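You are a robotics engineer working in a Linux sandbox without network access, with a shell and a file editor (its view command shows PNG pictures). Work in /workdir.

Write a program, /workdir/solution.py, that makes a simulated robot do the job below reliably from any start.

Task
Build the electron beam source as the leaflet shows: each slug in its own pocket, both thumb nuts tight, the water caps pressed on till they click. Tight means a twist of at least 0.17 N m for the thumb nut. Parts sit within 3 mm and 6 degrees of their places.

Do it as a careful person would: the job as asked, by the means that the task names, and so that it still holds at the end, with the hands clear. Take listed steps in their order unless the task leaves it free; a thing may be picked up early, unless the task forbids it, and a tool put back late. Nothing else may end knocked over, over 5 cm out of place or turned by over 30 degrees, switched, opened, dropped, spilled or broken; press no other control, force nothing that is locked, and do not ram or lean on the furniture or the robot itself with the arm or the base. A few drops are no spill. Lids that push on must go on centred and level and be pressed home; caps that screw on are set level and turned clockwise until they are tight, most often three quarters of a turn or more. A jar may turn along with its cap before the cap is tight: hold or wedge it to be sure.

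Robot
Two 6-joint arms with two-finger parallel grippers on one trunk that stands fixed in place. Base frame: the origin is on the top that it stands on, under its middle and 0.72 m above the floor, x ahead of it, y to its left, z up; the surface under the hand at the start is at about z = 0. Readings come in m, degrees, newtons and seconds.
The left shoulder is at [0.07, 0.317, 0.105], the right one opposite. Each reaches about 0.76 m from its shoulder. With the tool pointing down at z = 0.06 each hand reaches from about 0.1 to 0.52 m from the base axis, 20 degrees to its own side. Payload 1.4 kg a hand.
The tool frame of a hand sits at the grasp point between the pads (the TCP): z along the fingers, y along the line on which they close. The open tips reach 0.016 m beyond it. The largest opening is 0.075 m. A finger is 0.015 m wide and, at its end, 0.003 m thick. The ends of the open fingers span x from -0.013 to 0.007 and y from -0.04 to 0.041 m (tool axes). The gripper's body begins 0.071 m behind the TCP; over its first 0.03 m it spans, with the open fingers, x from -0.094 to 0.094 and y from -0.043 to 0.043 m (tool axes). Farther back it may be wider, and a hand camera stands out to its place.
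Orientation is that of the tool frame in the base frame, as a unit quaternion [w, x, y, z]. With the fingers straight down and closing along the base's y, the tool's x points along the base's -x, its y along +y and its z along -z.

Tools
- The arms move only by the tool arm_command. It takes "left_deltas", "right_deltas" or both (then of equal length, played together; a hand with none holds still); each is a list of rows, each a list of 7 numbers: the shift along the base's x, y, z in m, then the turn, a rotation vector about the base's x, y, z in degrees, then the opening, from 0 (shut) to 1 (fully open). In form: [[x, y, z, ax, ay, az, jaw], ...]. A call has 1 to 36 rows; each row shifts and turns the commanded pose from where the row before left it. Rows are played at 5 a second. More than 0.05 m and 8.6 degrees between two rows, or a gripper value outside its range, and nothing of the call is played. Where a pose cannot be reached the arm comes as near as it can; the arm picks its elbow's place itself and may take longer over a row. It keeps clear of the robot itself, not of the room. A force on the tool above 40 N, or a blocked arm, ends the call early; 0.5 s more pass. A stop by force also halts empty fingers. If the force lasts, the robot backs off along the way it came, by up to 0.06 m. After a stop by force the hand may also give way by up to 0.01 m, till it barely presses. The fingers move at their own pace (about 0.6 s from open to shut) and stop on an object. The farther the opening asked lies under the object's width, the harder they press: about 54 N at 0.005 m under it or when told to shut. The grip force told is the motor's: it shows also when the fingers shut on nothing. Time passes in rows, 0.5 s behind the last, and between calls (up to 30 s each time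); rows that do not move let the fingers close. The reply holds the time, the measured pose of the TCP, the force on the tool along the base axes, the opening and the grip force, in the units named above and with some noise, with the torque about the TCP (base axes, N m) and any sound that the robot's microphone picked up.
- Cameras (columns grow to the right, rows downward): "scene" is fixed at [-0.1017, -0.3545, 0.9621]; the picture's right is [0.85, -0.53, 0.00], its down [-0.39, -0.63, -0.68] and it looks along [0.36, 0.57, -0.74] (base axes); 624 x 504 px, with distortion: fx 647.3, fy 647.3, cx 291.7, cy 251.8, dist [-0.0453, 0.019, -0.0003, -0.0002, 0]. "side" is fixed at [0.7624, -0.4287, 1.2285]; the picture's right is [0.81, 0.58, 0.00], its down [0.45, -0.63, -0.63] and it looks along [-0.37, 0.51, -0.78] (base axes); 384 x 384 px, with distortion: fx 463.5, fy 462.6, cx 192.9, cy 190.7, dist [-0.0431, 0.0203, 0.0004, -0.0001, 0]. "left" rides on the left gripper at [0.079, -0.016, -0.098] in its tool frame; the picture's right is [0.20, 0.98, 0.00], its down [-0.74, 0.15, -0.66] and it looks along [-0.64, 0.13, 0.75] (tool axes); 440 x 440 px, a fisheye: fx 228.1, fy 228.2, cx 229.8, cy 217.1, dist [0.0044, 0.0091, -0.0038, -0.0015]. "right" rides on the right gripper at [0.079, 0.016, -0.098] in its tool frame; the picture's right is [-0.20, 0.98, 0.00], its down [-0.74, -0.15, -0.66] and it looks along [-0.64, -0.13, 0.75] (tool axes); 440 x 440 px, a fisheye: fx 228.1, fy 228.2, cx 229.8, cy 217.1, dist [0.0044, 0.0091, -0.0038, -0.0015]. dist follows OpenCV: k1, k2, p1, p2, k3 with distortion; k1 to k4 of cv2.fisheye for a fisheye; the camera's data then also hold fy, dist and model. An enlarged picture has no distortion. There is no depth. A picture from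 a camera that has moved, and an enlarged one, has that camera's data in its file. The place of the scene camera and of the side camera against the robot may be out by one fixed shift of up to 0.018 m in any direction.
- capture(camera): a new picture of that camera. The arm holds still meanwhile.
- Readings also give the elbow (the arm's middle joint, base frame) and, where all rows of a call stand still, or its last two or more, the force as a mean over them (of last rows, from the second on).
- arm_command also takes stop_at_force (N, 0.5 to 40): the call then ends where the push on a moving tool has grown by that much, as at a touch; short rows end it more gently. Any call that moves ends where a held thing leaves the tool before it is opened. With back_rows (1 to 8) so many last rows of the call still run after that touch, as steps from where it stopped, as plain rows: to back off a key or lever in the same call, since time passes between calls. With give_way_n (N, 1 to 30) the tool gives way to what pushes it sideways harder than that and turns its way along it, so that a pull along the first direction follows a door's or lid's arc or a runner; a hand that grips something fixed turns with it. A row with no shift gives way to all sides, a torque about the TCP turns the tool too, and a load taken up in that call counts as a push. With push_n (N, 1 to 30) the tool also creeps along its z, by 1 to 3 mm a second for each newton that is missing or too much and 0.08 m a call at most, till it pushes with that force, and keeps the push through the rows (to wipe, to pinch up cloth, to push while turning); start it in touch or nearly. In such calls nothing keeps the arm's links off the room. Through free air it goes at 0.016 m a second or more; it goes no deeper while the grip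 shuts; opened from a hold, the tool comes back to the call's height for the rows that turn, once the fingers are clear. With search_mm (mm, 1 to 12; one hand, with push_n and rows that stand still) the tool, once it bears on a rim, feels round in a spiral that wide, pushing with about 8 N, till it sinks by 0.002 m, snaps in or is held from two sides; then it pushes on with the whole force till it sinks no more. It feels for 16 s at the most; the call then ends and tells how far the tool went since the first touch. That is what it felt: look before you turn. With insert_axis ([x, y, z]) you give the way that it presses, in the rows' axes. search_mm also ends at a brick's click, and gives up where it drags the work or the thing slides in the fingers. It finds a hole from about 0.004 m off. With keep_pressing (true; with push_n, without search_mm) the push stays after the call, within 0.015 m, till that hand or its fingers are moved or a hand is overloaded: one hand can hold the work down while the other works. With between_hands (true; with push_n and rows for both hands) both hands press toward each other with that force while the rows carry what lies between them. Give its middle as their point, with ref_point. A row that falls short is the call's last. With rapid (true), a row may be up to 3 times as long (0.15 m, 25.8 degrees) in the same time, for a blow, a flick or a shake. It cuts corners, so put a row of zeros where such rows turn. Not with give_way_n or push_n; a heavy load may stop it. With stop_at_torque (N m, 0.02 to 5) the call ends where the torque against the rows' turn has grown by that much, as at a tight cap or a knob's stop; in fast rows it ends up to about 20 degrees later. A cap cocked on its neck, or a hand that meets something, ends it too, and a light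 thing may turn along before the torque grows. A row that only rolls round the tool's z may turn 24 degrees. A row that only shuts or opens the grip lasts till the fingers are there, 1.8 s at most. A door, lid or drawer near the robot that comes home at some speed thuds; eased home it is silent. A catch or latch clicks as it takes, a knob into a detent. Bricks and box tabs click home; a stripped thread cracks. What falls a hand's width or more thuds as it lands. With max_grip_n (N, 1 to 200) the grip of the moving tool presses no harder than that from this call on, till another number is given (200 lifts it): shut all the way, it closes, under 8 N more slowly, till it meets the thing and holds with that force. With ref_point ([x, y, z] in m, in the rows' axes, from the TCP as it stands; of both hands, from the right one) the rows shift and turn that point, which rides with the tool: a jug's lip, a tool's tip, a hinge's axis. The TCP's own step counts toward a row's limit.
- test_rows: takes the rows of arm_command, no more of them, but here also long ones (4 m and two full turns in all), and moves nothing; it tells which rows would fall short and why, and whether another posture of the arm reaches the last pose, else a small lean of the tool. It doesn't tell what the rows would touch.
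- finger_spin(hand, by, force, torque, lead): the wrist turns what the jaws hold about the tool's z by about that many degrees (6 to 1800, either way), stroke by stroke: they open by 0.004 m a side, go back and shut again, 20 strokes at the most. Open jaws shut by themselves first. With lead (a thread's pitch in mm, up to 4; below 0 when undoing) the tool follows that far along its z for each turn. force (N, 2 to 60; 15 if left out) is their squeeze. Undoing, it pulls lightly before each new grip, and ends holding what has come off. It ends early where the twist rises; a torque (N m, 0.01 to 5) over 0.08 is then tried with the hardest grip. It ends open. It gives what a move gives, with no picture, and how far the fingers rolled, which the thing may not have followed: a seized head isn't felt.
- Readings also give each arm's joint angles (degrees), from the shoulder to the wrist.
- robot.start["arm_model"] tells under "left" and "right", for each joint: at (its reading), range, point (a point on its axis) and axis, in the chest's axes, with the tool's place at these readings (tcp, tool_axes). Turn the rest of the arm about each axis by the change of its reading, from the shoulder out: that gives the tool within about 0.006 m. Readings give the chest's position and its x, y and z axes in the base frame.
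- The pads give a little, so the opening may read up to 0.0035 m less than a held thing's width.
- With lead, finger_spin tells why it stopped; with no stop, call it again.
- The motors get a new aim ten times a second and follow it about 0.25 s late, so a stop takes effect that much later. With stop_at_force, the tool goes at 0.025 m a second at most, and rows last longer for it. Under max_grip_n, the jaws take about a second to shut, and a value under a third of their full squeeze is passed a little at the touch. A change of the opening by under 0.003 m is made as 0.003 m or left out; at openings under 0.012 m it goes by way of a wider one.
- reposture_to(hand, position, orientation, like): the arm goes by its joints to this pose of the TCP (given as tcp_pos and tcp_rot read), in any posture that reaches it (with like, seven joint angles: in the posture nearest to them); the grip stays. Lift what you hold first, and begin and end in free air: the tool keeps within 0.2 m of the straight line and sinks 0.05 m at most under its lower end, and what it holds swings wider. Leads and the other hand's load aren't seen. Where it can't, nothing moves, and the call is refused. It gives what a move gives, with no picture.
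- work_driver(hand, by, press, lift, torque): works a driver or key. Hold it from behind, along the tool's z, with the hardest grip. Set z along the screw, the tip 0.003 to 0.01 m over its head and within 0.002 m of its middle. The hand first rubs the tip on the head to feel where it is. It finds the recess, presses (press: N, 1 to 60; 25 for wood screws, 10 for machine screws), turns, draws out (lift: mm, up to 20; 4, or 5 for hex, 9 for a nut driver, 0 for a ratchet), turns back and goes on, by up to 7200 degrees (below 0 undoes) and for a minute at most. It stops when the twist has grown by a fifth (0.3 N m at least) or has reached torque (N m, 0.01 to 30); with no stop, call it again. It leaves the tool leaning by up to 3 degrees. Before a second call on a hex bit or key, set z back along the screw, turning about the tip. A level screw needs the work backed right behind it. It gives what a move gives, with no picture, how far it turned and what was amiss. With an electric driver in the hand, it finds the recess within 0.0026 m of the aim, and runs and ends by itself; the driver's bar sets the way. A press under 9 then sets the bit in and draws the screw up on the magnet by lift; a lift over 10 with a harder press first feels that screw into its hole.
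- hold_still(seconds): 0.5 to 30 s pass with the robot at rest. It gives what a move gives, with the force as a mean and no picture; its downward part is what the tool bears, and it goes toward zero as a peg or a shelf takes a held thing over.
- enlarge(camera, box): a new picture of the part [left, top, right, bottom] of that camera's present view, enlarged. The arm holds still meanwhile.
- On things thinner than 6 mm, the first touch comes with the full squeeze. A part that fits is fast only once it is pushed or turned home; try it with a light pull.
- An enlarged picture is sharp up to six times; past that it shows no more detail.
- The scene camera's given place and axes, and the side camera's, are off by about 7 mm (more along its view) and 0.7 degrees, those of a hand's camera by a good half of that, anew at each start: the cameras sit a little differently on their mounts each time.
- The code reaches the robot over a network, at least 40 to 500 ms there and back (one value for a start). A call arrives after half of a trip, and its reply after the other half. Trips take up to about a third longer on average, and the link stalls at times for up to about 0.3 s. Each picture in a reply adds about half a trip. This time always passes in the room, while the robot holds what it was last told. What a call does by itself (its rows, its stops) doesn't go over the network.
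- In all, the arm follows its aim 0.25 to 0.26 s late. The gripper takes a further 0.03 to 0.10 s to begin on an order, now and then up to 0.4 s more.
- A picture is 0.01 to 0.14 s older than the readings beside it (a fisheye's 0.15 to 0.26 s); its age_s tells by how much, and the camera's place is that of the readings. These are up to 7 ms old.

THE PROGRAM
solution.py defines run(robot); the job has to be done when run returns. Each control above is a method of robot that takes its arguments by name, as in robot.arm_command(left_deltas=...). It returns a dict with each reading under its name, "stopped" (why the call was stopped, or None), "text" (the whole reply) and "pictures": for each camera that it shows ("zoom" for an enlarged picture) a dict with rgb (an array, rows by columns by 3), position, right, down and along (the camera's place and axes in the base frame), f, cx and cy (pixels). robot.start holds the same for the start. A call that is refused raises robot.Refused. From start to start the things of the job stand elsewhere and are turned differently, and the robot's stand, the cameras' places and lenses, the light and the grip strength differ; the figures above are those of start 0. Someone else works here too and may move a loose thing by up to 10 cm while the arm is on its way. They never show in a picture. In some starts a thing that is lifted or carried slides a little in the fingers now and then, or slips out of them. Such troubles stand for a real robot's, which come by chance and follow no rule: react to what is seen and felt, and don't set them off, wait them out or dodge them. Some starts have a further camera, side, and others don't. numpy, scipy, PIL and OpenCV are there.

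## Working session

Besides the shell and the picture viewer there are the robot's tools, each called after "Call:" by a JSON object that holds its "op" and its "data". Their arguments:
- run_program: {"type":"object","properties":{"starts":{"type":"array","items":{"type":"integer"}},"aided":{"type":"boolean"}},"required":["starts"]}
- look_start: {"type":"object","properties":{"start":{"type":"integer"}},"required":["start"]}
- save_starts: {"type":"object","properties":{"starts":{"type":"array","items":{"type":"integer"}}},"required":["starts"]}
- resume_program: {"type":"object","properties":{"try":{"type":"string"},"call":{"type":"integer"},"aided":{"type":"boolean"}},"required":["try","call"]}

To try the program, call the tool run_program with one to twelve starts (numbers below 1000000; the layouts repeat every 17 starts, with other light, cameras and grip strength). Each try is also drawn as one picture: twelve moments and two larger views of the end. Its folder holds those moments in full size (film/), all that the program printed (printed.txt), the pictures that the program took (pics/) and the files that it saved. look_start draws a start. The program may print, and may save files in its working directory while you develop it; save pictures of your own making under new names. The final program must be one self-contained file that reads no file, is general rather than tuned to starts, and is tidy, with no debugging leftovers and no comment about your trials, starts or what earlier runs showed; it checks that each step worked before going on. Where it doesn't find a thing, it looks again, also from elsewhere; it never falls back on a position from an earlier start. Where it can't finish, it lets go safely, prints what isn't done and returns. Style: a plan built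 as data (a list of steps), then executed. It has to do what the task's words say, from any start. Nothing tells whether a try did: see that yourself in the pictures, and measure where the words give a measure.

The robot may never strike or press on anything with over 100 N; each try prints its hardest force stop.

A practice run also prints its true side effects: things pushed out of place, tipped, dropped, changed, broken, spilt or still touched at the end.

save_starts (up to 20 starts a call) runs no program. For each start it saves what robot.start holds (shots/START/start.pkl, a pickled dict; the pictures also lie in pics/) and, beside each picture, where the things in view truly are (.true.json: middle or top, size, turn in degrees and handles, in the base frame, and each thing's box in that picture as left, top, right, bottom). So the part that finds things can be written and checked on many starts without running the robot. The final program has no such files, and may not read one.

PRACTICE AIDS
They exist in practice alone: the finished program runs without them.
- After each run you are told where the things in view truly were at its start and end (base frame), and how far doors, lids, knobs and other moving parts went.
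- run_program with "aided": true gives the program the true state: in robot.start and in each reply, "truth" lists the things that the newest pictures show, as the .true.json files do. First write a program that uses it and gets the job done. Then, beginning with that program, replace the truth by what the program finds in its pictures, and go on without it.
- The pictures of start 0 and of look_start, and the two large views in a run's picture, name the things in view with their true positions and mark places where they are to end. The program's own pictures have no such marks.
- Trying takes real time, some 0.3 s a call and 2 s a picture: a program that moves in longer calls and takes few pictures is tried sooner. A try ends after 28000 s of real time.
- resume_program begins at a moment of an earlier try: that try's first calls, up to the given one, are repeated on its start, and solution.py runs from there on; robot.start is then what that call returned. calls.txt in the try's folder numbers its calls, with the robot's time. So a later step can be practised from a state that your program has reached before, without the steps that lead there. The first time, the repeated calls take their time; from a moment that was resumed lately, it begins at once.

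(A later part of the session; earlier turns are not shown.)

```bash
cd /workdir/runs/020_start0; grep -h "STROKE" log.txt | cut -c1-200 | sed 's/(\[0.507, -0.015, 0.007\], 11.0, 0)//' | head -28; awk -F'[[ ]' '$2>=104 && $2<=150' log.txt | cut -c1-200; grep LEG ../020_start11/log.txt | tail -13 | cut -c1-200
```

```text
[636 t960] STROKE 84 5.6 [0.1, 0.03, 0.05] 23.7 54.1 [-93.4  25.3  71. ] [0.2, -0.5, 0.1] [, ([0.252, 0.351, 0.056], 85.0, 0)]
[641 t973] STROKE 83 5.1 [0.06, -0.26, 0.05] 23.3 53.8 [-93.3  25.1  70.1] [-1.5, -0.6, 0.2] [, ([0.252, 0.351, 0.055], -117.0, 0)]
[645 t984] STROKE 83 4.5 [-0.02, -0.03, 0.06] 23.3 54.1 [-93.2  24.6  70.2] [1.0, -1.2, 4.3] [, ([0.252, 0.351, 0.055], 40.0, 0)]
[652 t999] STROKE 83 3.9 [-0.11, -0.02, 0.03] 23.7 53.9 [-92.9  24.3  69.5] [-0.7, 1.5, 0.0] [, ([0.252, 0.351, 0.054], -164.0, 0)]
[657 t1012] STROKE 83 3.4 [0.14, 0.1, 0.0] 23.7 53.7 [-93.3  24.8  68.8] [2.1, -1.3, -0.1] [, ([0.252, 0.351, 0.054], -6.0, 0)]
[662 t1024] STROKE 83 2.8 [0.06, -0.01, 0.03] 23.3 54.0 [-93.2  25.2  68.9] [0.3, -1.6, -0.8] [, ([0.252, 0.351, 0.053], 152.0, 0)]
[667 t1036] STROKE 83 2.2 [0.03, -0.15, 0.03] 23.3 54.1 [-93.1  25.6  67.1] [-0.3, -0.1, 0.1] [, ([0.252, 0.351, 0.053], -52.0, 0)]
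[671 t1046] STROKE 83 1.7 [-0.01, 0.18, 0.05] 23.7 54.2 [-92.9  25.2  67.4] [1.8, -0.3, 0.4] [, ([0.252, 0.351, 0.052], 104.0, 0)]
[676 t1058] STROKE 83 1.1 [0.02, 0.17, 0.01] 23.7 54.2 [-93.4  26.3  66.8] [2.1, -1.6, 5.3] [, ([0.252, 0.351, 0.051], -99.0, 0)]
[681 t1071] STROKE 83 0.5 [-0.13, 0.22, -0.01] 23.7 54.0 [-92.9  24.9  66.3] [2.4, -0.2, 1.3] [, ([0.252, 0.351, 0.051], 59.0, 0)]
[686 t1083] STROKE 80 -0.0 [0.14, -0.28, 0.4] 22.9 53.4 [-93.5  26.1  65.2] [-0.9, -3.3, 4.0] [, ([0.252, 0.351, 0.051], -80.0, 0)]
[693 t1096] STROKE -13 -0.3 [0.04, 0.02, 0.04] 0.0 40.2 [-80.1  34.3  65.1] [2.3, 1.1, 0.5] [, ([0.252, 0.351, 0.051], -80.0, 0)]
[702 t1109] STROKE -118 -0.5 [-0.17, 0.22, -0.28] 23.7 53.5 [-93.4  26.4  65.5] [2.9, 1.3, 0.2] [, ([0.252, 0.351, 0.051], -80.0, 0)]
[775 t1232] STROKE 83 5.5 [0.01, 0.04, 0.05] 23.3 53.5 [-93.4 -26.8  71. ] [0.6, -1.0, 1.2] [([0.252, 0.299, 0.056], -130.0, 0), ([0.252, 0.351, 0.051], -83.0, 0)]
[780 t1242] STROKE -93 5.3 [-0.05, 0.14, 0.02] 23.3 53.8 [-93.  -25.6  71.2] [2.2, -0.2, -0.8] [([0.252, 0.299, 0.056], -158.0, 0), ([0.252, 0.351, 0.051], -83.0, 0)]
[789 t1258] STROKE 83 4.7 [0.09, -0.1, 0.0] 23.3 54.0 [-93.6 -27.   70.3] [0.5, -0.4, 0.2] [([0.252, 0.299, 0.055], -11.0, 0), ([0.252, 0.351, 0.051], -83.0, 0)]
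[795 t1271] STROKE 83 4.2 [0.11, -0.12, 0.05] 23.3 53.6 [-93.6 -27.   69.4] [1.8, 2.0, -6.0] [([0.252, 0.299, 0.055], 145.0, 0), ([0.252, 0.351, 0.051], -83.0, 0)]
[799 t1282] STROKE 83 3.6 [0.04, 0.29, 0.02] 23.7 54.1 [-93.6 -26.9  69.1] [1.6, -0.5, 0.6] [([0.252, 0.299, 0.054], -59.0, 0), ([0.252, 0.351, 0.051], -83.0, 0)]
[803 t1293] STROKE 83 3.0 [-0.1, -0.11, 0.04] 23.7 53.5 [-93.5 -27.2  68.6] [-1.0, 2.2, -0.2] [([0.252, 0.299, 0.054], 99.0, 0), ([0.252, 0.351, 0.051], -83.0, 0)]
[808 t1305] STROKE 83 2.5 [-0.02, 0.19, 0.02] 23.3 54.3 [-93.5 -26.5  68.1] [1.5, -2.1, 5.9] [([0.252, 0.299, 0.053], -104.0, 0), ([0.252, 0.351, 0.051], -83.0, 0)]
[813 t1318] STROKE 83 1.9 [-0.14, -0.06, 0.03] 22.9 54.2 [-93.6 -26.3  67.5] [0.8, 0.9, -0.1] [([0.252, 0.299, 0.052], 53.0, 0), ([0.252, 0.351, 0.051], -83.0, 0)]
[818 t1330] STROKE 82 1.4 [-0.01, -0.32, 0.03] 23.7 54.0 [-93.3 -27.   66.8] [-0.2, 0.3, -0.6] [([0.252, 0.299, 0.052], -151.0, 0), ([0.252, 0.351, 0.051], -83.0, 0)]
[824 t1343] STROKE 83 0.8 [0.04, 0.18, 0.03] 23.7 54.5 [-93.5 -27.5  66. ] [1.5, -1.2, 0.6] [([0.252, 0.299, 0.051], 7.0, 0), ([0.252, 0.351, 0.051], -83.0, 0)]
[829 t1355] STROKE 83 0.2 [0.07, 0.06, 0.05] 23.7 53.6 [-93.7 -25.5  66.6] [0.8, -1.9, 0.7] [([0.252, 0.299, 0.051], 165.0, 0), ([0.252, 0.351, 0.051], -83.0, 0)]
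[834 t1367] STROKE 82 -0.3 [-0.01, 0.0, 0.1] 20.4 53.8 [-92.  -35.3  65.5] [0.4, -6.3, 6.0] [([0.252, 0.299, 0.051], 64.0, 0), ([0.252, 0.351, 0.051], -83.0, 0)]
[841 t1383] STROKE 78 -0.9 [0.09, 0.05, 0.58] 23.3 53.7 [-93.6 -25.8  65.1] [1.4, -1.1, 0.4] [([0.252, 0.299, 0.051], 62.0, 0), ([0.252, 0.351, 0.051], -83.0, 0)]
[847 t1393] STROKE -119 -1.0 [0.0, 0.26, -0.2] 23.7 54.5 [-92.7 -26.3  65.9] [1.6, -0.7, 1.2] [([0.252, 0.299, 0.051], 62.0, 0), ([0.252, 0.351, 0.051], -83.0, 0)]
[105 t171]  fit confirm LINER 0.92 sh1.00 [-1.1  2.   0.4  0.5  0.1 -1. ] at [-27.8 409.3   0.4]
[107 t173]  fit confirm LINER 0.88 sh1.00 [-0.5  2.4  0.7  0.4 -0.   4.7] at [-28.3 411.1   0.7]
[119 t193]  fit look_at_plate PLATE 0.76 sh0.76 [ 1.7 -0.5 -0.7 -0.  -0.1 -0.2] at [ 1.7 -0.5 -0.7]
[120 t193]  fit inspect_load LINER 0.84 sh0.92 [ 0.2  0.5 -0.2  0.  -0.  -0. ] at [ 36.7 -24.2  66.3]
[124 t198]  fit look_at_plate PLATE 0.76 sh0.72 [ 0.5  0.2 -0.4  0.  -0.   0.1] at [ 0.5  0.2 -0.4]
[125 t198]  fit inspect_load LINER 0.83 sh0.92 [ 0.2 -0.  -0.2 -0.   0.   0. ] at [ 39.2 -25.3  54.9]
[132 t208] STOP arm_command stopped in row 5 (left hand): the force on the tool changed by as much as was asked; the commanded pose now li
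[132 t208] TEXT {'stopped in row 5 (left hand)': "the force on the tool changed by as much as was asked; the commanded pose now lies on the row's line, as far along as the tool got"} 
[132 t208] GAP liner 4.0
[133 t225] TEXT {'the left tool went since the first touch': [0.0019, 0.002, -0.0045]} the left tool went since the first touch: [0.0019, 0.002, -0.0045]
[133 t225] GAP felt liner -1.5
[135 t228] TEXT {} 
[137 t230]  fit look_at_plate PLATE 0.78 sh0.65 [ 1.2  1.6  0.1  0.1 -0.2  0.1] at [1.2 1.6 0.1]
[138 t230]  fit locate LINER 0.88 sh0.80 [ 0.3 -0.1 -0.1 -3.3 -0.1  0.4] at [ 40.3 -25.1  43. ]
[138 t230] LOCATE liner [ 0.3 -0.1 -0.1 -3.3 -0.1  0.4] 0.88 0.8
[138 t230] STATE 2 138
[138 t230] LEG liner left cost 21 hold 20 from [107.7 285.5   0. ] to [-10.  -25.   43.1] j [39. 44. 64. 50. -0.  4.] [  1.  -8. 124.  43.  -3.  -2.]
[140 t235]  fit confirm LINER 0.94 sh1.00 [-0.2  0.2 -1.4  0.2  0.1 -0. ] at [107.5 285.7  -1.4]
[142 t237]  fit confirm LINER 0.89 sh1.00 [ 0.9  0.3  0.2  0.3 -0.   3.4] at [108.8 286.1   0.1]
[143 t239] PRINT liner: the left hand is held up by something
[145 t243] LEG liner left cost 22 hold 0 from [-145.3  -38.5    0. ] to [-10.  -25.   43.1] j [  4. -17. 142.  55.  -2.  26.] [  1.  11. 105.  64.  -2.  -2.]
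[147 t248]  fit confirm LINER 0.93 sh1.00 [-1.2 -1.2  0.1 -0.1  0.2 -0.7] at [-146.5  -39.6    0.1]
[149 t251]  fit confirm LINER 0.88 sh1.00 [-0.2  0.2  0.1 -0.   0.1 -0.3] at [-146.3  -39.3    0.1]
[188 t310] LEG green slug left cost 21 hold 20 from [144.6 357.2   0. ] to [40. 25. 47.] j [ -3.   9. 116.  36.  -0.   0.] [-56.  23.  87.  52.  -0.   1.]
[219 t357] LEG yellow slug left cost 59 hold 20 from [-270.  342.    0.] to [125. 365.   0.] j [-123.  -13.  146.   68.   -7.   30.] [-20.  22. 106.  61.  20. -65.]
[221 t370] LEG yellow slug left cost 65 hold 20 from [-270.  342.    0.] to [125. 365.   0.] j [-123.  -13.  146.   68.   -7.   30.] [-20.  22. 106.  61.  20. -65.]
[223 t382] LEG yellow slug left cost 71 hold 20 from [-270.  342.    0.] to [125. 365.   0.] j [-123.  -13.  146.   68.   -7.   30.] [-20.  22. 106.  61.  20. -65.]
[224 t392] LEG yellow slug left cost 77 hold 20 from [-270.  342.    0.] to [125. 365.   0.] j [-123.  -13.  146.   68.   -7.   30.] [-20.  22. 106.  61.  20. -65.]
[225 t402] LEG yellow slug left cost 83 hold 20 from [-270.  342.    0.] to [125. 365.   0.] j [-123.  -13.  146.   68.   -7.   30.] [-20.  22. 106.  61.  20. -65.]
[225 t402] LEG yellow slug left cost 89 hold 20 from [-270.  342.    0.] to [125. 365.   0.] j [-123.  -13.  146.   68.   -7.   30.] [-20.  22. 106.  61.  20. -65.]
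[225 t402] LEG yellow slug left cost 95 hold 20 from [-270.  342.    0.] to [125. 365.   0.] j [-123.  -13.  146.   68.   -7.   30.] [-20.  22. 106.  61.  20. -65.]
[225 t402] LEG yellow slug left cost 101 hold 20 from [-270.  342.    0.] to [125. 365.   0.] j [-123.  -13.  146.   68.   -7.   30.] [-20.  22. 106.  61.  20. -65.]
[225 t402] LEG yellow slug left cost 107 hold 20 from [-270.  342.    0.] to [125. 365.   0.] j [-123.  -13.  146.   68.   -7.   30.] [-20.  22. 106.  61.  20. -65.]
[225 t402] LEG yellow slug left cost 113 hold 20 from [-270.  342.    0.] to [125. 365.   0.] j [-123.  -13.  146.   68.   -7.   30.] [-20.  22. 106.  61.  20. -65.]
[225 t402] LEG yellow slug left cost 119 hold 20 from [-270.  342.    0.] to [125. 365.   0.] j [-123.  -13.  146.   68.   -7.   30.] [-20.  22. 106.  61.  20. -65.]
[225 t402] LEG yellow slug left cost 125 hold 20 from [-270.  342.    0.] to [125. 365.   0.] j [-123.  -13.  146.   68.   -7.   30.] [-20.  22. 106.  61.  20. -65.]
```

```bash
cd /workdir; wc -l src/*.py; cat src/a_geometry.py src/b_models.py
```

```text
  282 src/a_geometry.py
  191 src/b_models.py
  189 src/c_vision.py
  396 src/d_arm.py
  266 src/e_cell.py
  104 src/f_route.py
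  242 src/g_skills.py
   29 src/h_plan.py
   75 src/i_run.py
 1774 total
"""Builds the electron beam source that the leaflet shows.

Lengths are in mm and angles in degrees. The world frame lies on the bench under the middle of the
source's base plate. Things are found by fitting their edges to pictures, and the plate serves as
the reference against which the cameras and the arms are calibrated while they work.
"""
from collections import Counter, namedtuple
from dataclasses import dataclass
from functools import lru_cache
from typing import Callable

import cv2
import numpy as np
from scipy.sparse.csgraph import dijkstra
from scipy.spatial import ConvexHull
from scipy.spatial.transform import Rotation


class Trouble(Exception):
    """Something did not go as intended."""


# ------------------------------------------------------------------------------------------ poses

def rot(axis, degrees):
    """Turns (4 x 4) about 'x', 'y' or 'z'; takes one angle or an array of them."""
    angle = np.radians(degrees)
    i, j = {'x': (1, 2), 'y': (2, 0), 'z': (0, 1)}[axis]
    out = np.zeros(np.shape(angle) + (4, 4)) + np.eye(4)
    out[..., i, i] = out[..., j, j] = np.cos(angle)
    out[..., j, i], out[..., i, j] = np.sin(angle), -np.sin(angle)
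    return out


def shift(x=0.0, y=0.0, z=0.0):
    out = np.zeros(np.shape(x + y + z) + (4, 4)) + np.eye(4)
    out[..., 0, 3], out[..., 1, 3], out[..., 2, 3] = x, y, z
    return out


def twist(v):
    """The pose with the shift v[:3] and the rotation vector v[3:]."""
    out = shift(*v[:3])
    out[:3, :3] = cv2.Rodrigues(np.radians(np.asarray(v[3:6], float)))[0]
    return out


def untwist(pose):
    return np.concatenate([pose[..., :3, 3], Rotation.from_matrix(pose[..., :3, :3]).as_rotvec(degrees=True)], -1)


def step_between(a, b):
    """Shift and turn, along the outer axes, that lead from pose a to pose b."""
    return np.r_[b[:3, 3] - a[:3, 3], untwist(b @ inv(a))[3:]]


def stepped(pose, step):
    out = twist(np.r_[0, 0, 0, step[3:]]) @ pose
    out[:3, 3] = pose[:3, 3] + step[:3]
    return out


def moved(pose, points):
    """Points (n x 3) under one pose or under an array of poses."""
    return np.asarray(points) @ np.swapaxes(pose[..., :3, :3], -1, -2) + pose[..., None, :3, 3]


def frame(right, down, along, position):
    out = shift(*position)
    out[:3, :3] = Rotation.from_matrix(np.transpose([right, down, along])).as_matrix()
    return out


def tilt(pose):
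    return np.degrees(np.arccos(np.clip(pose[2, 2], -1, 1)))


def heading(vector):
    return np.degrees(np.arctan2(vector[1], vector[0]))


def spread(*sigmas):
    return np.diag(np.square(np.array(sigmas, float)))


def spread_at(pose, level, height, lean, turn):
    """The covariance of a pose's twist, from spreads along and about the world's axes."""
    axes = np.kron(np.eye(2), pose[:3, :3])
    return axes.T @ spread(level, level, height, lean, lean, turn) @ axes


def grid(*axes):
    return np.stack(np.meshgrid(*axes, indexing='ij'), -1).reshape(-1, len(axes)).astype(float)


def unit(v):
    return v / (norm(v, axis=-1, keepdims=True) + 1e-12)


inv, norm = np.linalg.inv, np.linalg.norm


# ----------------------------------------------------------------------------------------- shapes

def line(a, b, pitch):
    """Rows of point, direction and a nudge out of the material, along a straight edge."""
    a, b = np.array(a, float), np.array(b, float)
    count = max(2, int(norm(b - a) / pitch))
    points = a + (np.arange(count)[:, None] + 0.5) / count * (b - a)
    return np.c_[points, np.tile(unit(b - a), (count, 1)), np.zeros((count, 3))]


class Lines:
    """Edges with no body behind them."""

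    def __init__(self, *paths, pitch=2.0):
        self.fixed = np.vstack([line(a, b, pitch) for path in paths for a, b in zip(path, path[1:])])

    def edges(self, eye):
        return self.fixed


class Hull:
    """A convex body."""

    def __init__(self, corners, pitch=2.0):
        self.corners = np.array(corners, float)
        hull = ConvexHull(self.corners)
        self.planes = np.unique(hull.equations.round(5), axis=0)
        rows = [np.zeros((0, 9))]
        for i, others in enumerate(hull.neighbors):
            for k, j in enumerate(others):
                if pitch and j > i and hull.equations[i, :3] @ hull.equations[j, :3] < 0.97:
                    rows.append(line(*self.corners[np.delete(hull.simplices[i], k)], pitch))
        self.fixed = np.vstack(rows)

    def edges(self, eye):
        return self.fixed

    def hides(self, points, eye):
        near = points @ self.planes[:, :3].T + self.planes[:, 3] + 0.15
        rate = (eye - points) @ self.planes[:, :3].T + 1e-9
        crossing = -near / rate
        return np.where(rate < 0, crossing, 0).max(1).clip(0) < np.where(rate > 0, crossing, 1).min(1).clip(None, 1)

    def distance(self, points):
        return (points @ self.planes[:, :3].T + self.planes[:, 3]).max(1)


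def block(xs, ys, zs, pitch=2.0):
    return Hull(grid(xs, ys, zs), pitch)


class Lathe:
    """A round, upright body. Its outline (r, z) runs outward and down, with the air on its left."""

    def __init__(self, outline, x=0.0, y=0.0, pitch=1.5):
        self.outline, self.at, self.pitch = np.array(outline, float), np.array([x, y, 0.0]), pitch
        self.normals = unit(np.diff(self.outline, axis=0))[:, ::-1] * [-1, 1]
        self.radius, self.bottom, self.top = self.outline[:, 0].max(), *np.sort(self.outline[:, 1])[[0, -1]]
        self.corners = self.at + grid([-self.radius, self.radius], [-self.radius, self.radius], [self.bottom, self.top])
        rows = [np.zeros((0, 9))]
        for k, (r, z) in enumerate(self.outline):
            if r > 0 and pitch:
                count = max(12, int(2 * np.pi * r / pitch))
                angle = (np.arange(count) + 0.5) * 2 * np.pi / count
                c, s, one = np.cos(angle), np.sin(angle), np.ones(count)
                out, up = 0.15 * unit(self.normals[max(k - 1, 0):k + 1].sum(0))
                rows.append(np.c_[x + r * c, y + r * s, z * one, -s, c, 0 * one, out * c, out * s, up * one])
        self.fixed = np.vstack(rows)

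    def edges(self, eye):
        """The circles, and the sides where they turn away from the eye."""
        rows, eye = [self.fixed], eye - self.at
        for (r0, z0), (r1, z1), (out, up) in zip(self.outline, self.outline[1:], self.normals):
            cosine = (r0 - up * (eye[2] - z0) / out) / (norm(eye[:2]) + 1e-9) if out > 0.9 else 2
            if self.pitch and abs(cosine) < 1 and z0 - z1 > 3:
                for angle in np.arctan2(eye[1], eye[0]) + np.array([-1, 1]) * np.arccos(cosine):
                    way = np.array([np.cos(angle), np.sin(angle), 0])
                    side = line(self.at + r0 * way + [0, 0, z0], self.at + r1 * way + [0, 0, z1], self.pitch)
                    side[:, 6:] = 0.15 * way
                    rows.append(side)
        return np.vstack(rows)

    def hides(self, points, eye):
        p, d = points - self.at, eye - points + 1e-9
        pp, pd, dd = (p[:, :2] ** 2).sum(1), (p[:, :2] * d[:, :2]).sum(1), (d[:, :2] ** 2).sum(1)
        hidden = np.zeros(len(p), bool)
        for (r0, z0), (r1, z1) in zip(self.outline, self.outline[1:]):
            if abs(z1 - z0) < 1e-6:
                t = (z0 - p[:, 2]) / d[:, 2]
                square = pp + 2 * t * pd + t * t * dd
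                hidden |= (t > 0) & (t < 1) & ((square - r0 * r0) * (square - r1 * r1) <= 0)
                continue
            slope = (r1 - r0) / (z1 - z0)
            radius, rate = r0 + slope * (p[:, 2] - z0), slope * d[:, 2]
            a, b = dd - rate * rate + 1e-9, pd - radius * rate
            square = b * b - a * (pp - radius * radius)
            for root in (-1, 1):
                t = (root * np.sqrt(np.abs(square)) - b) / a
                z = p[:, 2] + t * d[:, 2]
                hidden |= (square > 0) & (t > 0) & (t < 1) & ((z - z0) * (z - z1) <= 0)
        return hidden

    def distance(self, points):
        out = (norm(points[:, :2] - self.at[:2], axis=1) - self.radius).clip(0)
        up = np.maximum(points[:, 2] - self.top, self.bottom - points[:, 2])
        return np.where(out > 0, np.hypot(out, up.clip(0)), up)


class Shape:
    """A rigid thing, made of bodies and bare edges."""

    def __init__(self, *pieces):
        self.pieces = pieces
        self.bodies = [piece for piece in pieces if not isinstance(piece, Lines)]
        self.bounds = [(b.corners.mean(0), norm(b.corners - b.corners.mean(0), axis=1).max()) for b in self.bodies]
        self.corners = np.vstack([body.corners for body in self.bodies] or [piece.fixed[:, :3] for piece in pieces])
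        self.low, self.high = self.corners.min(0), self.corners.max(0)
        self.middle = (self.low + self.high) / 2

    def edges(self, eye):
        """The edges that the thing does not itself hide from the eye."""
        rows = np.vstack([piece.edges(eye) for piece in self.pieces])
        return rows[~self.hides(rows[:, :3] + rows[:, 6:], eye)]

    def hides(self, points, eye):
        hidden, rays = np.zeros(len(points), bool), unit(points - eye)
        for body, (middle, radius) in zip(self.bodies, self.bounds):
            way = middle - eye
            near = np.flatnonzero(~hidden & (way @ way - (rays @ way) ** 2 < radius ** 2))
            if len(near):
                hidden[near] = body.hides(points[near], eye)
        return hidden

    def distance(self, points):
        return np.min([body.distance(points) for body in self.bodies], axis=0)


class Thing:
    """A shape at a pose."""

    def __init__(self, shape, pose):
        self.shape, self.pose = shape, pose

    @property
    def middle(self):
        return moved(self.pose, [self.shape.middle])[0]

    @property
    def corners(self):
        return moved(self.pose, self.shape.corners)

    def hides(self, points, eye):
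        back = inv(self.pose)
        return self.shape.hides(moved(back, points), moved(back, [eye])[0])

    def gaps(self, points, radii, cap):
        """How far balls are from the thing; anything over cap is given as cap."""
        local, out = moved(inv(self.pose), points), np.full(len(points), float(cap))
        near = np.maximum(self.shape.low - local, local - self.shape.high).max(1) - radii < cap
        if near.any():
            out[near] = np.minimum(self.shape.distance(local[near]) - radii[near], cap)
        return out


class Balls:
    """Balls that wrap an arm."""

    def __init__(self, middles, radii):
        self.middles, self.radii = middles, radii

    def hides(self, points, eye):
        ways = self.middles - eye
        along = np.clip(unit(points - eye) @ ways.T, 0, norm(points - eye, axis=1)[:, None])
        return ((ways ** 2).sum(1) - 2 * along * (unit(points - eye) @ ways.T) + along ** 2 < self.radii ** 2).any(1)

    def gaps(self, points, radii, cap):
        squares = (points ** 2).sum(1)[:, None] - 2 * points @ self.middles.T + (self.middles ** 2).sum(1)
        return np.minimum((np.sqrt(squares.clip(0)) - self.radii).min(1) - radii, cap)


# ------------------------------------------------------------------------------- the kit's shapes

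POCKETS = {(a, b): (15.0 + 25 * a, 25.0 * b) for a in (1, -1) for b in (1, -1)}
STUDS = {side: (-93.0, 26.0 * side) for side in (1, -1)}
NIPPLES = {side: (100.0, 35.0 * side) for side in (1, -1)}
THREAD = 1.0    # the pitch of the M6 studs
TIGHT = 0.17    # N m, for a thumb nut
SLOTS = {side: (15.0, 85.0 * side) for side in (1, -1)}


def loop(xs, ys, z):
    return [(xs[i], ys[j], z) for i, j in ((0, 0), (1, 0), (1, 1), (0, 1), (0, 0))]


def ring(x, y, z, radius, count=12):
    return [(x + radius * np.cos(a), y + radius * np.sin(a), z) for a in np.linspace(0, 2 * np.pi, count + 1)]


def plate_shape():
    pieces = [block([-118.8, 118.8], [-104.4, 104.4], [0, 11.9], None),
              Lines(loop([-118.8, 118.8], [-104.4, 104.4], 11.9), pitch=4),
              Lathe([(0, 42), (59.8, 42), (59.8, 12)], 15, 0, 3)]
    for (a, b), (x, y) in POCKETS.items():
        pieces += [Lathe([(0, 42.5), (14.55, 42.5), (16.9, 51.65), (21.5, 51.65), (22.4, 42.2)], x, y, 2.5),
                   Lathe([(0, 14), (4.3, 14), (4.3, 12)], 107 * a, 92.1 * b, 3)]
    for x, y in STUDS.values():
        pieces.append(Lathe([(0, 55.9), (1.8, 55.9), (2.9, 54.9), (2.9, 12)], x, y, 2))
    for x, y in NIPPLES.values():
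        pieces += [Lathe([(0, 56.9), (3.8, 56.9), (4.85, 55.7), (4.85, 39.8), (8.4, 39.8), (8.4, 36)], x, y, 2),
                   Lathe([(0, 36), (9, 36), (9, 12)], x, y, None)]
    for x, y in SLOTS.values():
        pieces += [block([x - 49.5, x + 49.5], [y - 8.45, y + 8.45], [12, 26.5], 4),
                   Lines(*[[(x - 45, y + side, 26.5), (x + 45, y + side, 26.5)] for side in (5.9, -5.9)], pitch=4)]
    return Shape(*pieces)


PLATE = plate_shape()
PLATE_MARKS = np.vstack([grid(np.linspace(-119, 119, 7), np.linspace(-104, 104, 6), [12]), grid([-40, 70], [-50, 50], [52])])
LINER = Shape(Lathe([(0, 4.1), (12, 4.1), (15.45, 17.2), (18.5, 17.2), (13.9, 0), (0, 0)]))
SLUG = Shape(Lathe([(0, 24), (10, 24), (11, 23), (11, 0.3), (0, 0.3)], pitch=1.2))
INSULATOR = Shape(Lathe([(3.4, 0), (3.4, 17), (4.4, 18), (8, 18), (8, 0), (3.4, 0)], pitch=1))
NUT = Shape(Lathe([(3.3, 2.5), (3.3, 13), (12.5, 13), (12.5, 2.5), (3.3, 2.5)], pitch=1.2),
            Lathe([(0, 2.5), (6, 2.5), (6, 0), (0, 0)], pitch=None))
CAP = Shape(Lathe([(0, 22), (7.2, 22), (8.5, 20.7), (8.5, 0), (5.2, 0), (5.2, 18), (0, 18)], pitch=1))
CROSS = Shape(block([-50, 50], [-1.5, 1.5], [0, 26]), block([-1.5, 1.5], [-50, 50], [0, 26]),
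              Lathe([(0, 52), (6, 52), (7, 51), (7, 0)]))
EMITTER = Shape(block([-40, 40], [-10.85, 10.85], [0, 13.9]),
                Lines(ring(26, 0, 14, 3.8), ring(-26, 0, 14, 3.8), loop([-11, 11], [-6, 6], 14.2)))
POLE = Shape(Hull([(x, y, z) for y in (-4, 4) for x, z in ((-45, 0), (-45, 66), (-21.5, 66), (45, 36), (45, 0))]))
RACK = Shape(block([-56, 56], [-55, 55], [0, 4.7], None), Lines(loop([-56, 56], [-55, 55], 4.7), pitch=3),
             *[block([-49.5, 49.5], [y - 8.3, y + 8.3], [5, 19.5], None) for y in (35, -35)],
             *[Lathe([(0, 8), (4, 8), (4, 5)], x, 0, 2) for x in (45, -45)])
RACK_SLOTS = [rot('z', turn) @ shift(0, 35, 5) for turn in (0, 180)]
FULL_RACK = Shape(*RACK.pieces, *[Hull(moved(slot, POLE.corners), 3) for slot in RACK_SLOTS])


@dataclass(frozen=True, eq=False)
class Kind:
    """A sort of part. Its frame lies under its middle; the fingers take it across its y."""
    name: str
    shape: Shape
    width: float           # between the fingers
    tips: float            # how high over its foot the fingertips stay
    colours: tuple = ()    # bare metal has none of its own
    repeat: int = 0        # the turn about its z after which it looks the same; 0 if it is round
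    spins: tuple = (0,)    # the turns about its z at which the fingers may take it
    grip_x: float = 0.0    # where along it they take hold
    rolls: bool = False    # whether it can lie on its side


KINDS = {kind.name: kind for kind in (
    Kind('liner', LINER, 37, 11.0, ('black',)),
    Kind('slug', SLUG, 22, 14.5, ('green', 'yellow', 'orange', 'white'), rolls=True),
    Kind('cross', CROSS, 14, 34.0, repeat=90, spins=(0, 15, 30, 45, 60, 75)),
    Kind('pole piece', POLE, 8, 36.0, repeat=360, spins=(0, 180), grip_x=-6.0),
    Kind('insulator', INSULATOR, 16, 5.0, ('white',), rolls=True),
    Kind('emitter', EMITTER, 22, 3.0, repeat=180),
    Kind('nut', NUT, 25, 3.5, ('yellow',)),
    Kind('cap', CAP, 17, 8.0, ('red', 'blue'), rolls=True))}
RACK_OF_POLES = Kind('pole piece', FULL_RACK, 0, 0, repeat=180)
HUES = {'red': 0, 'orange': 20, 'yellow': 50, 'green': 130, 'blue': 225}


def colour_among(colours, hue, saturation, brightness):
    """The name of the colour, if it is one of those given."""
    if 'black' in colours:
        return 'black' if brightness < 0.35 else None
    if saturation < 0.33:
        return 'white' if 'white' in colours and brightness > 0.3 else None
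    miss, name = min([(abs((hue - HUES[name] + 180) % 360 - 180), name) for name in colours if name in HUES], default=(180, None))
    return name if miss < 35 and (name != 'blue' or saturation > 0.5) else None


def lying(kind):
    return shift(z=kind.shape.high[0]) @ rot('y', 90) @ shift(z=-kind.shape.middle[2])


class Part(Thing):
    """One of the kit's parts, where it was last seen."""

    def __init__(self, kind, pose, colour):
        super().__init__(kind.shape, pose)
        self.kind, self.colour, self.seated, self.ends_known = kind, colour, False, tilt(pose) < 45
        self.name = f'{colour} {kind.name}' if len(kind.colours) > 1 else kind.name
        points = np.vstack([piece.fixed[:, :3] for piece in kind.shape.pieces])
        self.points = points[::1 + len(points) // 70]


# -------------------------------------------------------------------------------------- the bench

def on_leaflet(y, up, behind=0.0):
    return 0.5 * up + behind, y, 5 + 0.866 * up


def easel(half_width, pitch=None):
    """A board that leans back by 30 degrees, with its stand."""
    sides = (-half_width, half_width)
    return [Hull([on_leaflet(y, up, behind) for y in sides for up in (-5, 300) for behind in (0.5, 4)], pitch),
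            Hull([(x, y, z) for y in sides for x, z in ((4, 0), (190, 0), (190, 5), (110, 185))], None)]


LEAFLET = Shape(*easel(210), Lines(
    [on_leaflet(y, up) for y, up, _ in loop([-210, 210], [0, 300], 0)],
    *[[on_leaflet(200, up), on_leaflet(-200, up)] for up in (8, 94.5, 182, 269)],
    *[[on_leaflet(y, low), on_leaflet(y, high)] for y, low, high in
      ((200, 8, 269), (100, 8, 269), (0, 94.5, 269), (-100, 94.5, 269), (-200, 8, 269), (-50, 8, 94.5))], pitch=8))
LEAFLET_ZONE = Thing(Shape(*easel(600)), shift(180))
BENCH = (-395.0, 330.0), (-445.0, 440.0)
SURROUNDINGS = [Thing(Shape(body), shift()) for body in (
    block([-1200, 600], [505, 900], [-100, 1200], None),
    Lathe([(0, 1200), (30, 1200), (30, -100)], 122, 473, None),
    block([-80, 85], [-625, -444], [0, 22], None),
    block([-115, 45], [-1000, -675], [0, 145], None))] + [Thing(Shape(*easel(300)), shift(200, -770))]
UNKNOWN_PARTS = Thing(Shape(block(*BENCH, [0, 72], None)), shift())


# -------------------------------------------------------------------------------------- the robot

TRUNK = Shape(Lathe([(0, 60), (51, 60), (51, 0)], pitch=None), block([-36, 36], [-30, 30], [50, 105], None),
              Hull([(x - 0.358 * up, y, 100 + up) for x, y, up in grid([-22, 22], [-20, 20], [0, 600])], None))
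PEDESTAL = Shape(block([-37, 37], [-101, 101], [0, 8], None), Lathe([(0, 150), (48, 150), (48, 0)], pitch=None))
DOWN = np.diag([-1.0, 1.0, -1.0, 1.0])
LIMITS = np.array([[-145, -80, 30, -86.5, -80, -115], [145, 114, 168, 86.5, 80, 115]], float)
STROKE = 75.0
FINGERTIP = 17.0

# Outlines of the left hand's fingers as its camera sees them: x, outward from the pad, z.
FINGER_OUTLINES = {
    -1: [(-53.0, 1.9, -34.6), (-11.9, -0.6, 11.6), (1.7, -0.2, 18.7), (3.6, 2.2, 18.1), (4.1, 7.2, -11.0), (4.2, 25.4, -55.0)],
    1: [(-50.2, 2.7, -33.8), (-8.3, 0.7, 15.3), (2.0, 1.7, 18.4), (4.4, 3.4, 17.0), (4.3, 8.5, -10.7), (4.5, 24.5, -49.5)]}
# Sections through a finger: z, from x, to x, thickness.
FINGER_SECTIONS = [(FINGERTIP, -7, 5.5, 3), (12, -13, 6, 4), (6, -18, 6, 5), (-1, -24, 6, 6), (-10, -32, 6, 8),
                   (-20, -41, 6, 12), (-32, -53, 6, 17), (-45, -72, 6, 23), (-58, -92, 6, 27)]


@lru_cache(maxsize=None)
def hand_shape(side, width):
    """The gripper at an opening, for what it hides and with the edges of its fingers."""
    mirror = 1 if side == 'left' else -1
    pieces = [block([-92, 9], [-72, 72], [-92, -60], None), Lathe([(0, -60), (32, -60), (32, -200)], -44, 0, None)]
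    for finger, outline in FINGER_OUTLINES.items():
        pieces.append(Lines([(x, mirror * finger * (width / 2 + y), z) for x, y, z in outline], pitch=1.2))
        for sections in (FINGER_SECTIONS[:5], FINGER_SECTIONS[4:]):
            pieces.append(Hull([(x, finger * (width / 2 + y), z + 1) for z, *xs, thickness in sections
                                for x in xs for y in (-0.5, thickness + 1)], None))
    return Shape(*pieces)


@lru_cache(maxsize=None)
def hand_balls(side, width):
    """Rows of x, y, z and radius in the tool frame."""
    rows = []
    for z, back, front, thickness in FINGER_SECTIONS:
        radius = thickness / 2
        for x in np.linspace(back + radius, front - radius, 5):
            rows += [(x, finger * (width / 2 + radius), min(z, FINGERTIP - radius), radius) for finger in (-1, 1)]
    rows += [(x, y, -81, 20) for x in (-76, -44, -10) for y in (-32, 0, 32)]
    rows += [(x, y, -70, 16) for x in (-80, -44, -8) for y in (width / 2 + 20, -width / 2 - 20)]
    rows += [(-44, 0, -115, 38), (-44, 0, -150, 38), (-74, 0, -104, 22)]
    lens = np.array([86, -16 if side == 'left' else 16, -107])
    rows += [(*lens, 24)] + [(*(lens + share * ([-44, 0, -125] - lens)), 12) for share in (0.25, 0.4, 0.55, 0.7)]
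    return np.array(rows, float)


# Balls round the links: index of the link's frame, x, y, z, radius.
LINK_BALLS = np.array([(0, 0, 0, z, 42) for z in (60, 110, 160)] + [
    (0, 0, 0, 215, 52), (0, 0, 0, 264, 56), (1, -50, 0, 15, 56), (1, -58, 0, 65, 50), (1, -60, 0, 115, 38),
    (1, -60, 0, 160, 38), (1, -60, 0, 205, 40), (1, -60, 0, 245, 48),
    (2, 0, 0, -74, 45), (2, 45, 0, -74, 45), (2, 25, 0, -30, 42)], float)
```

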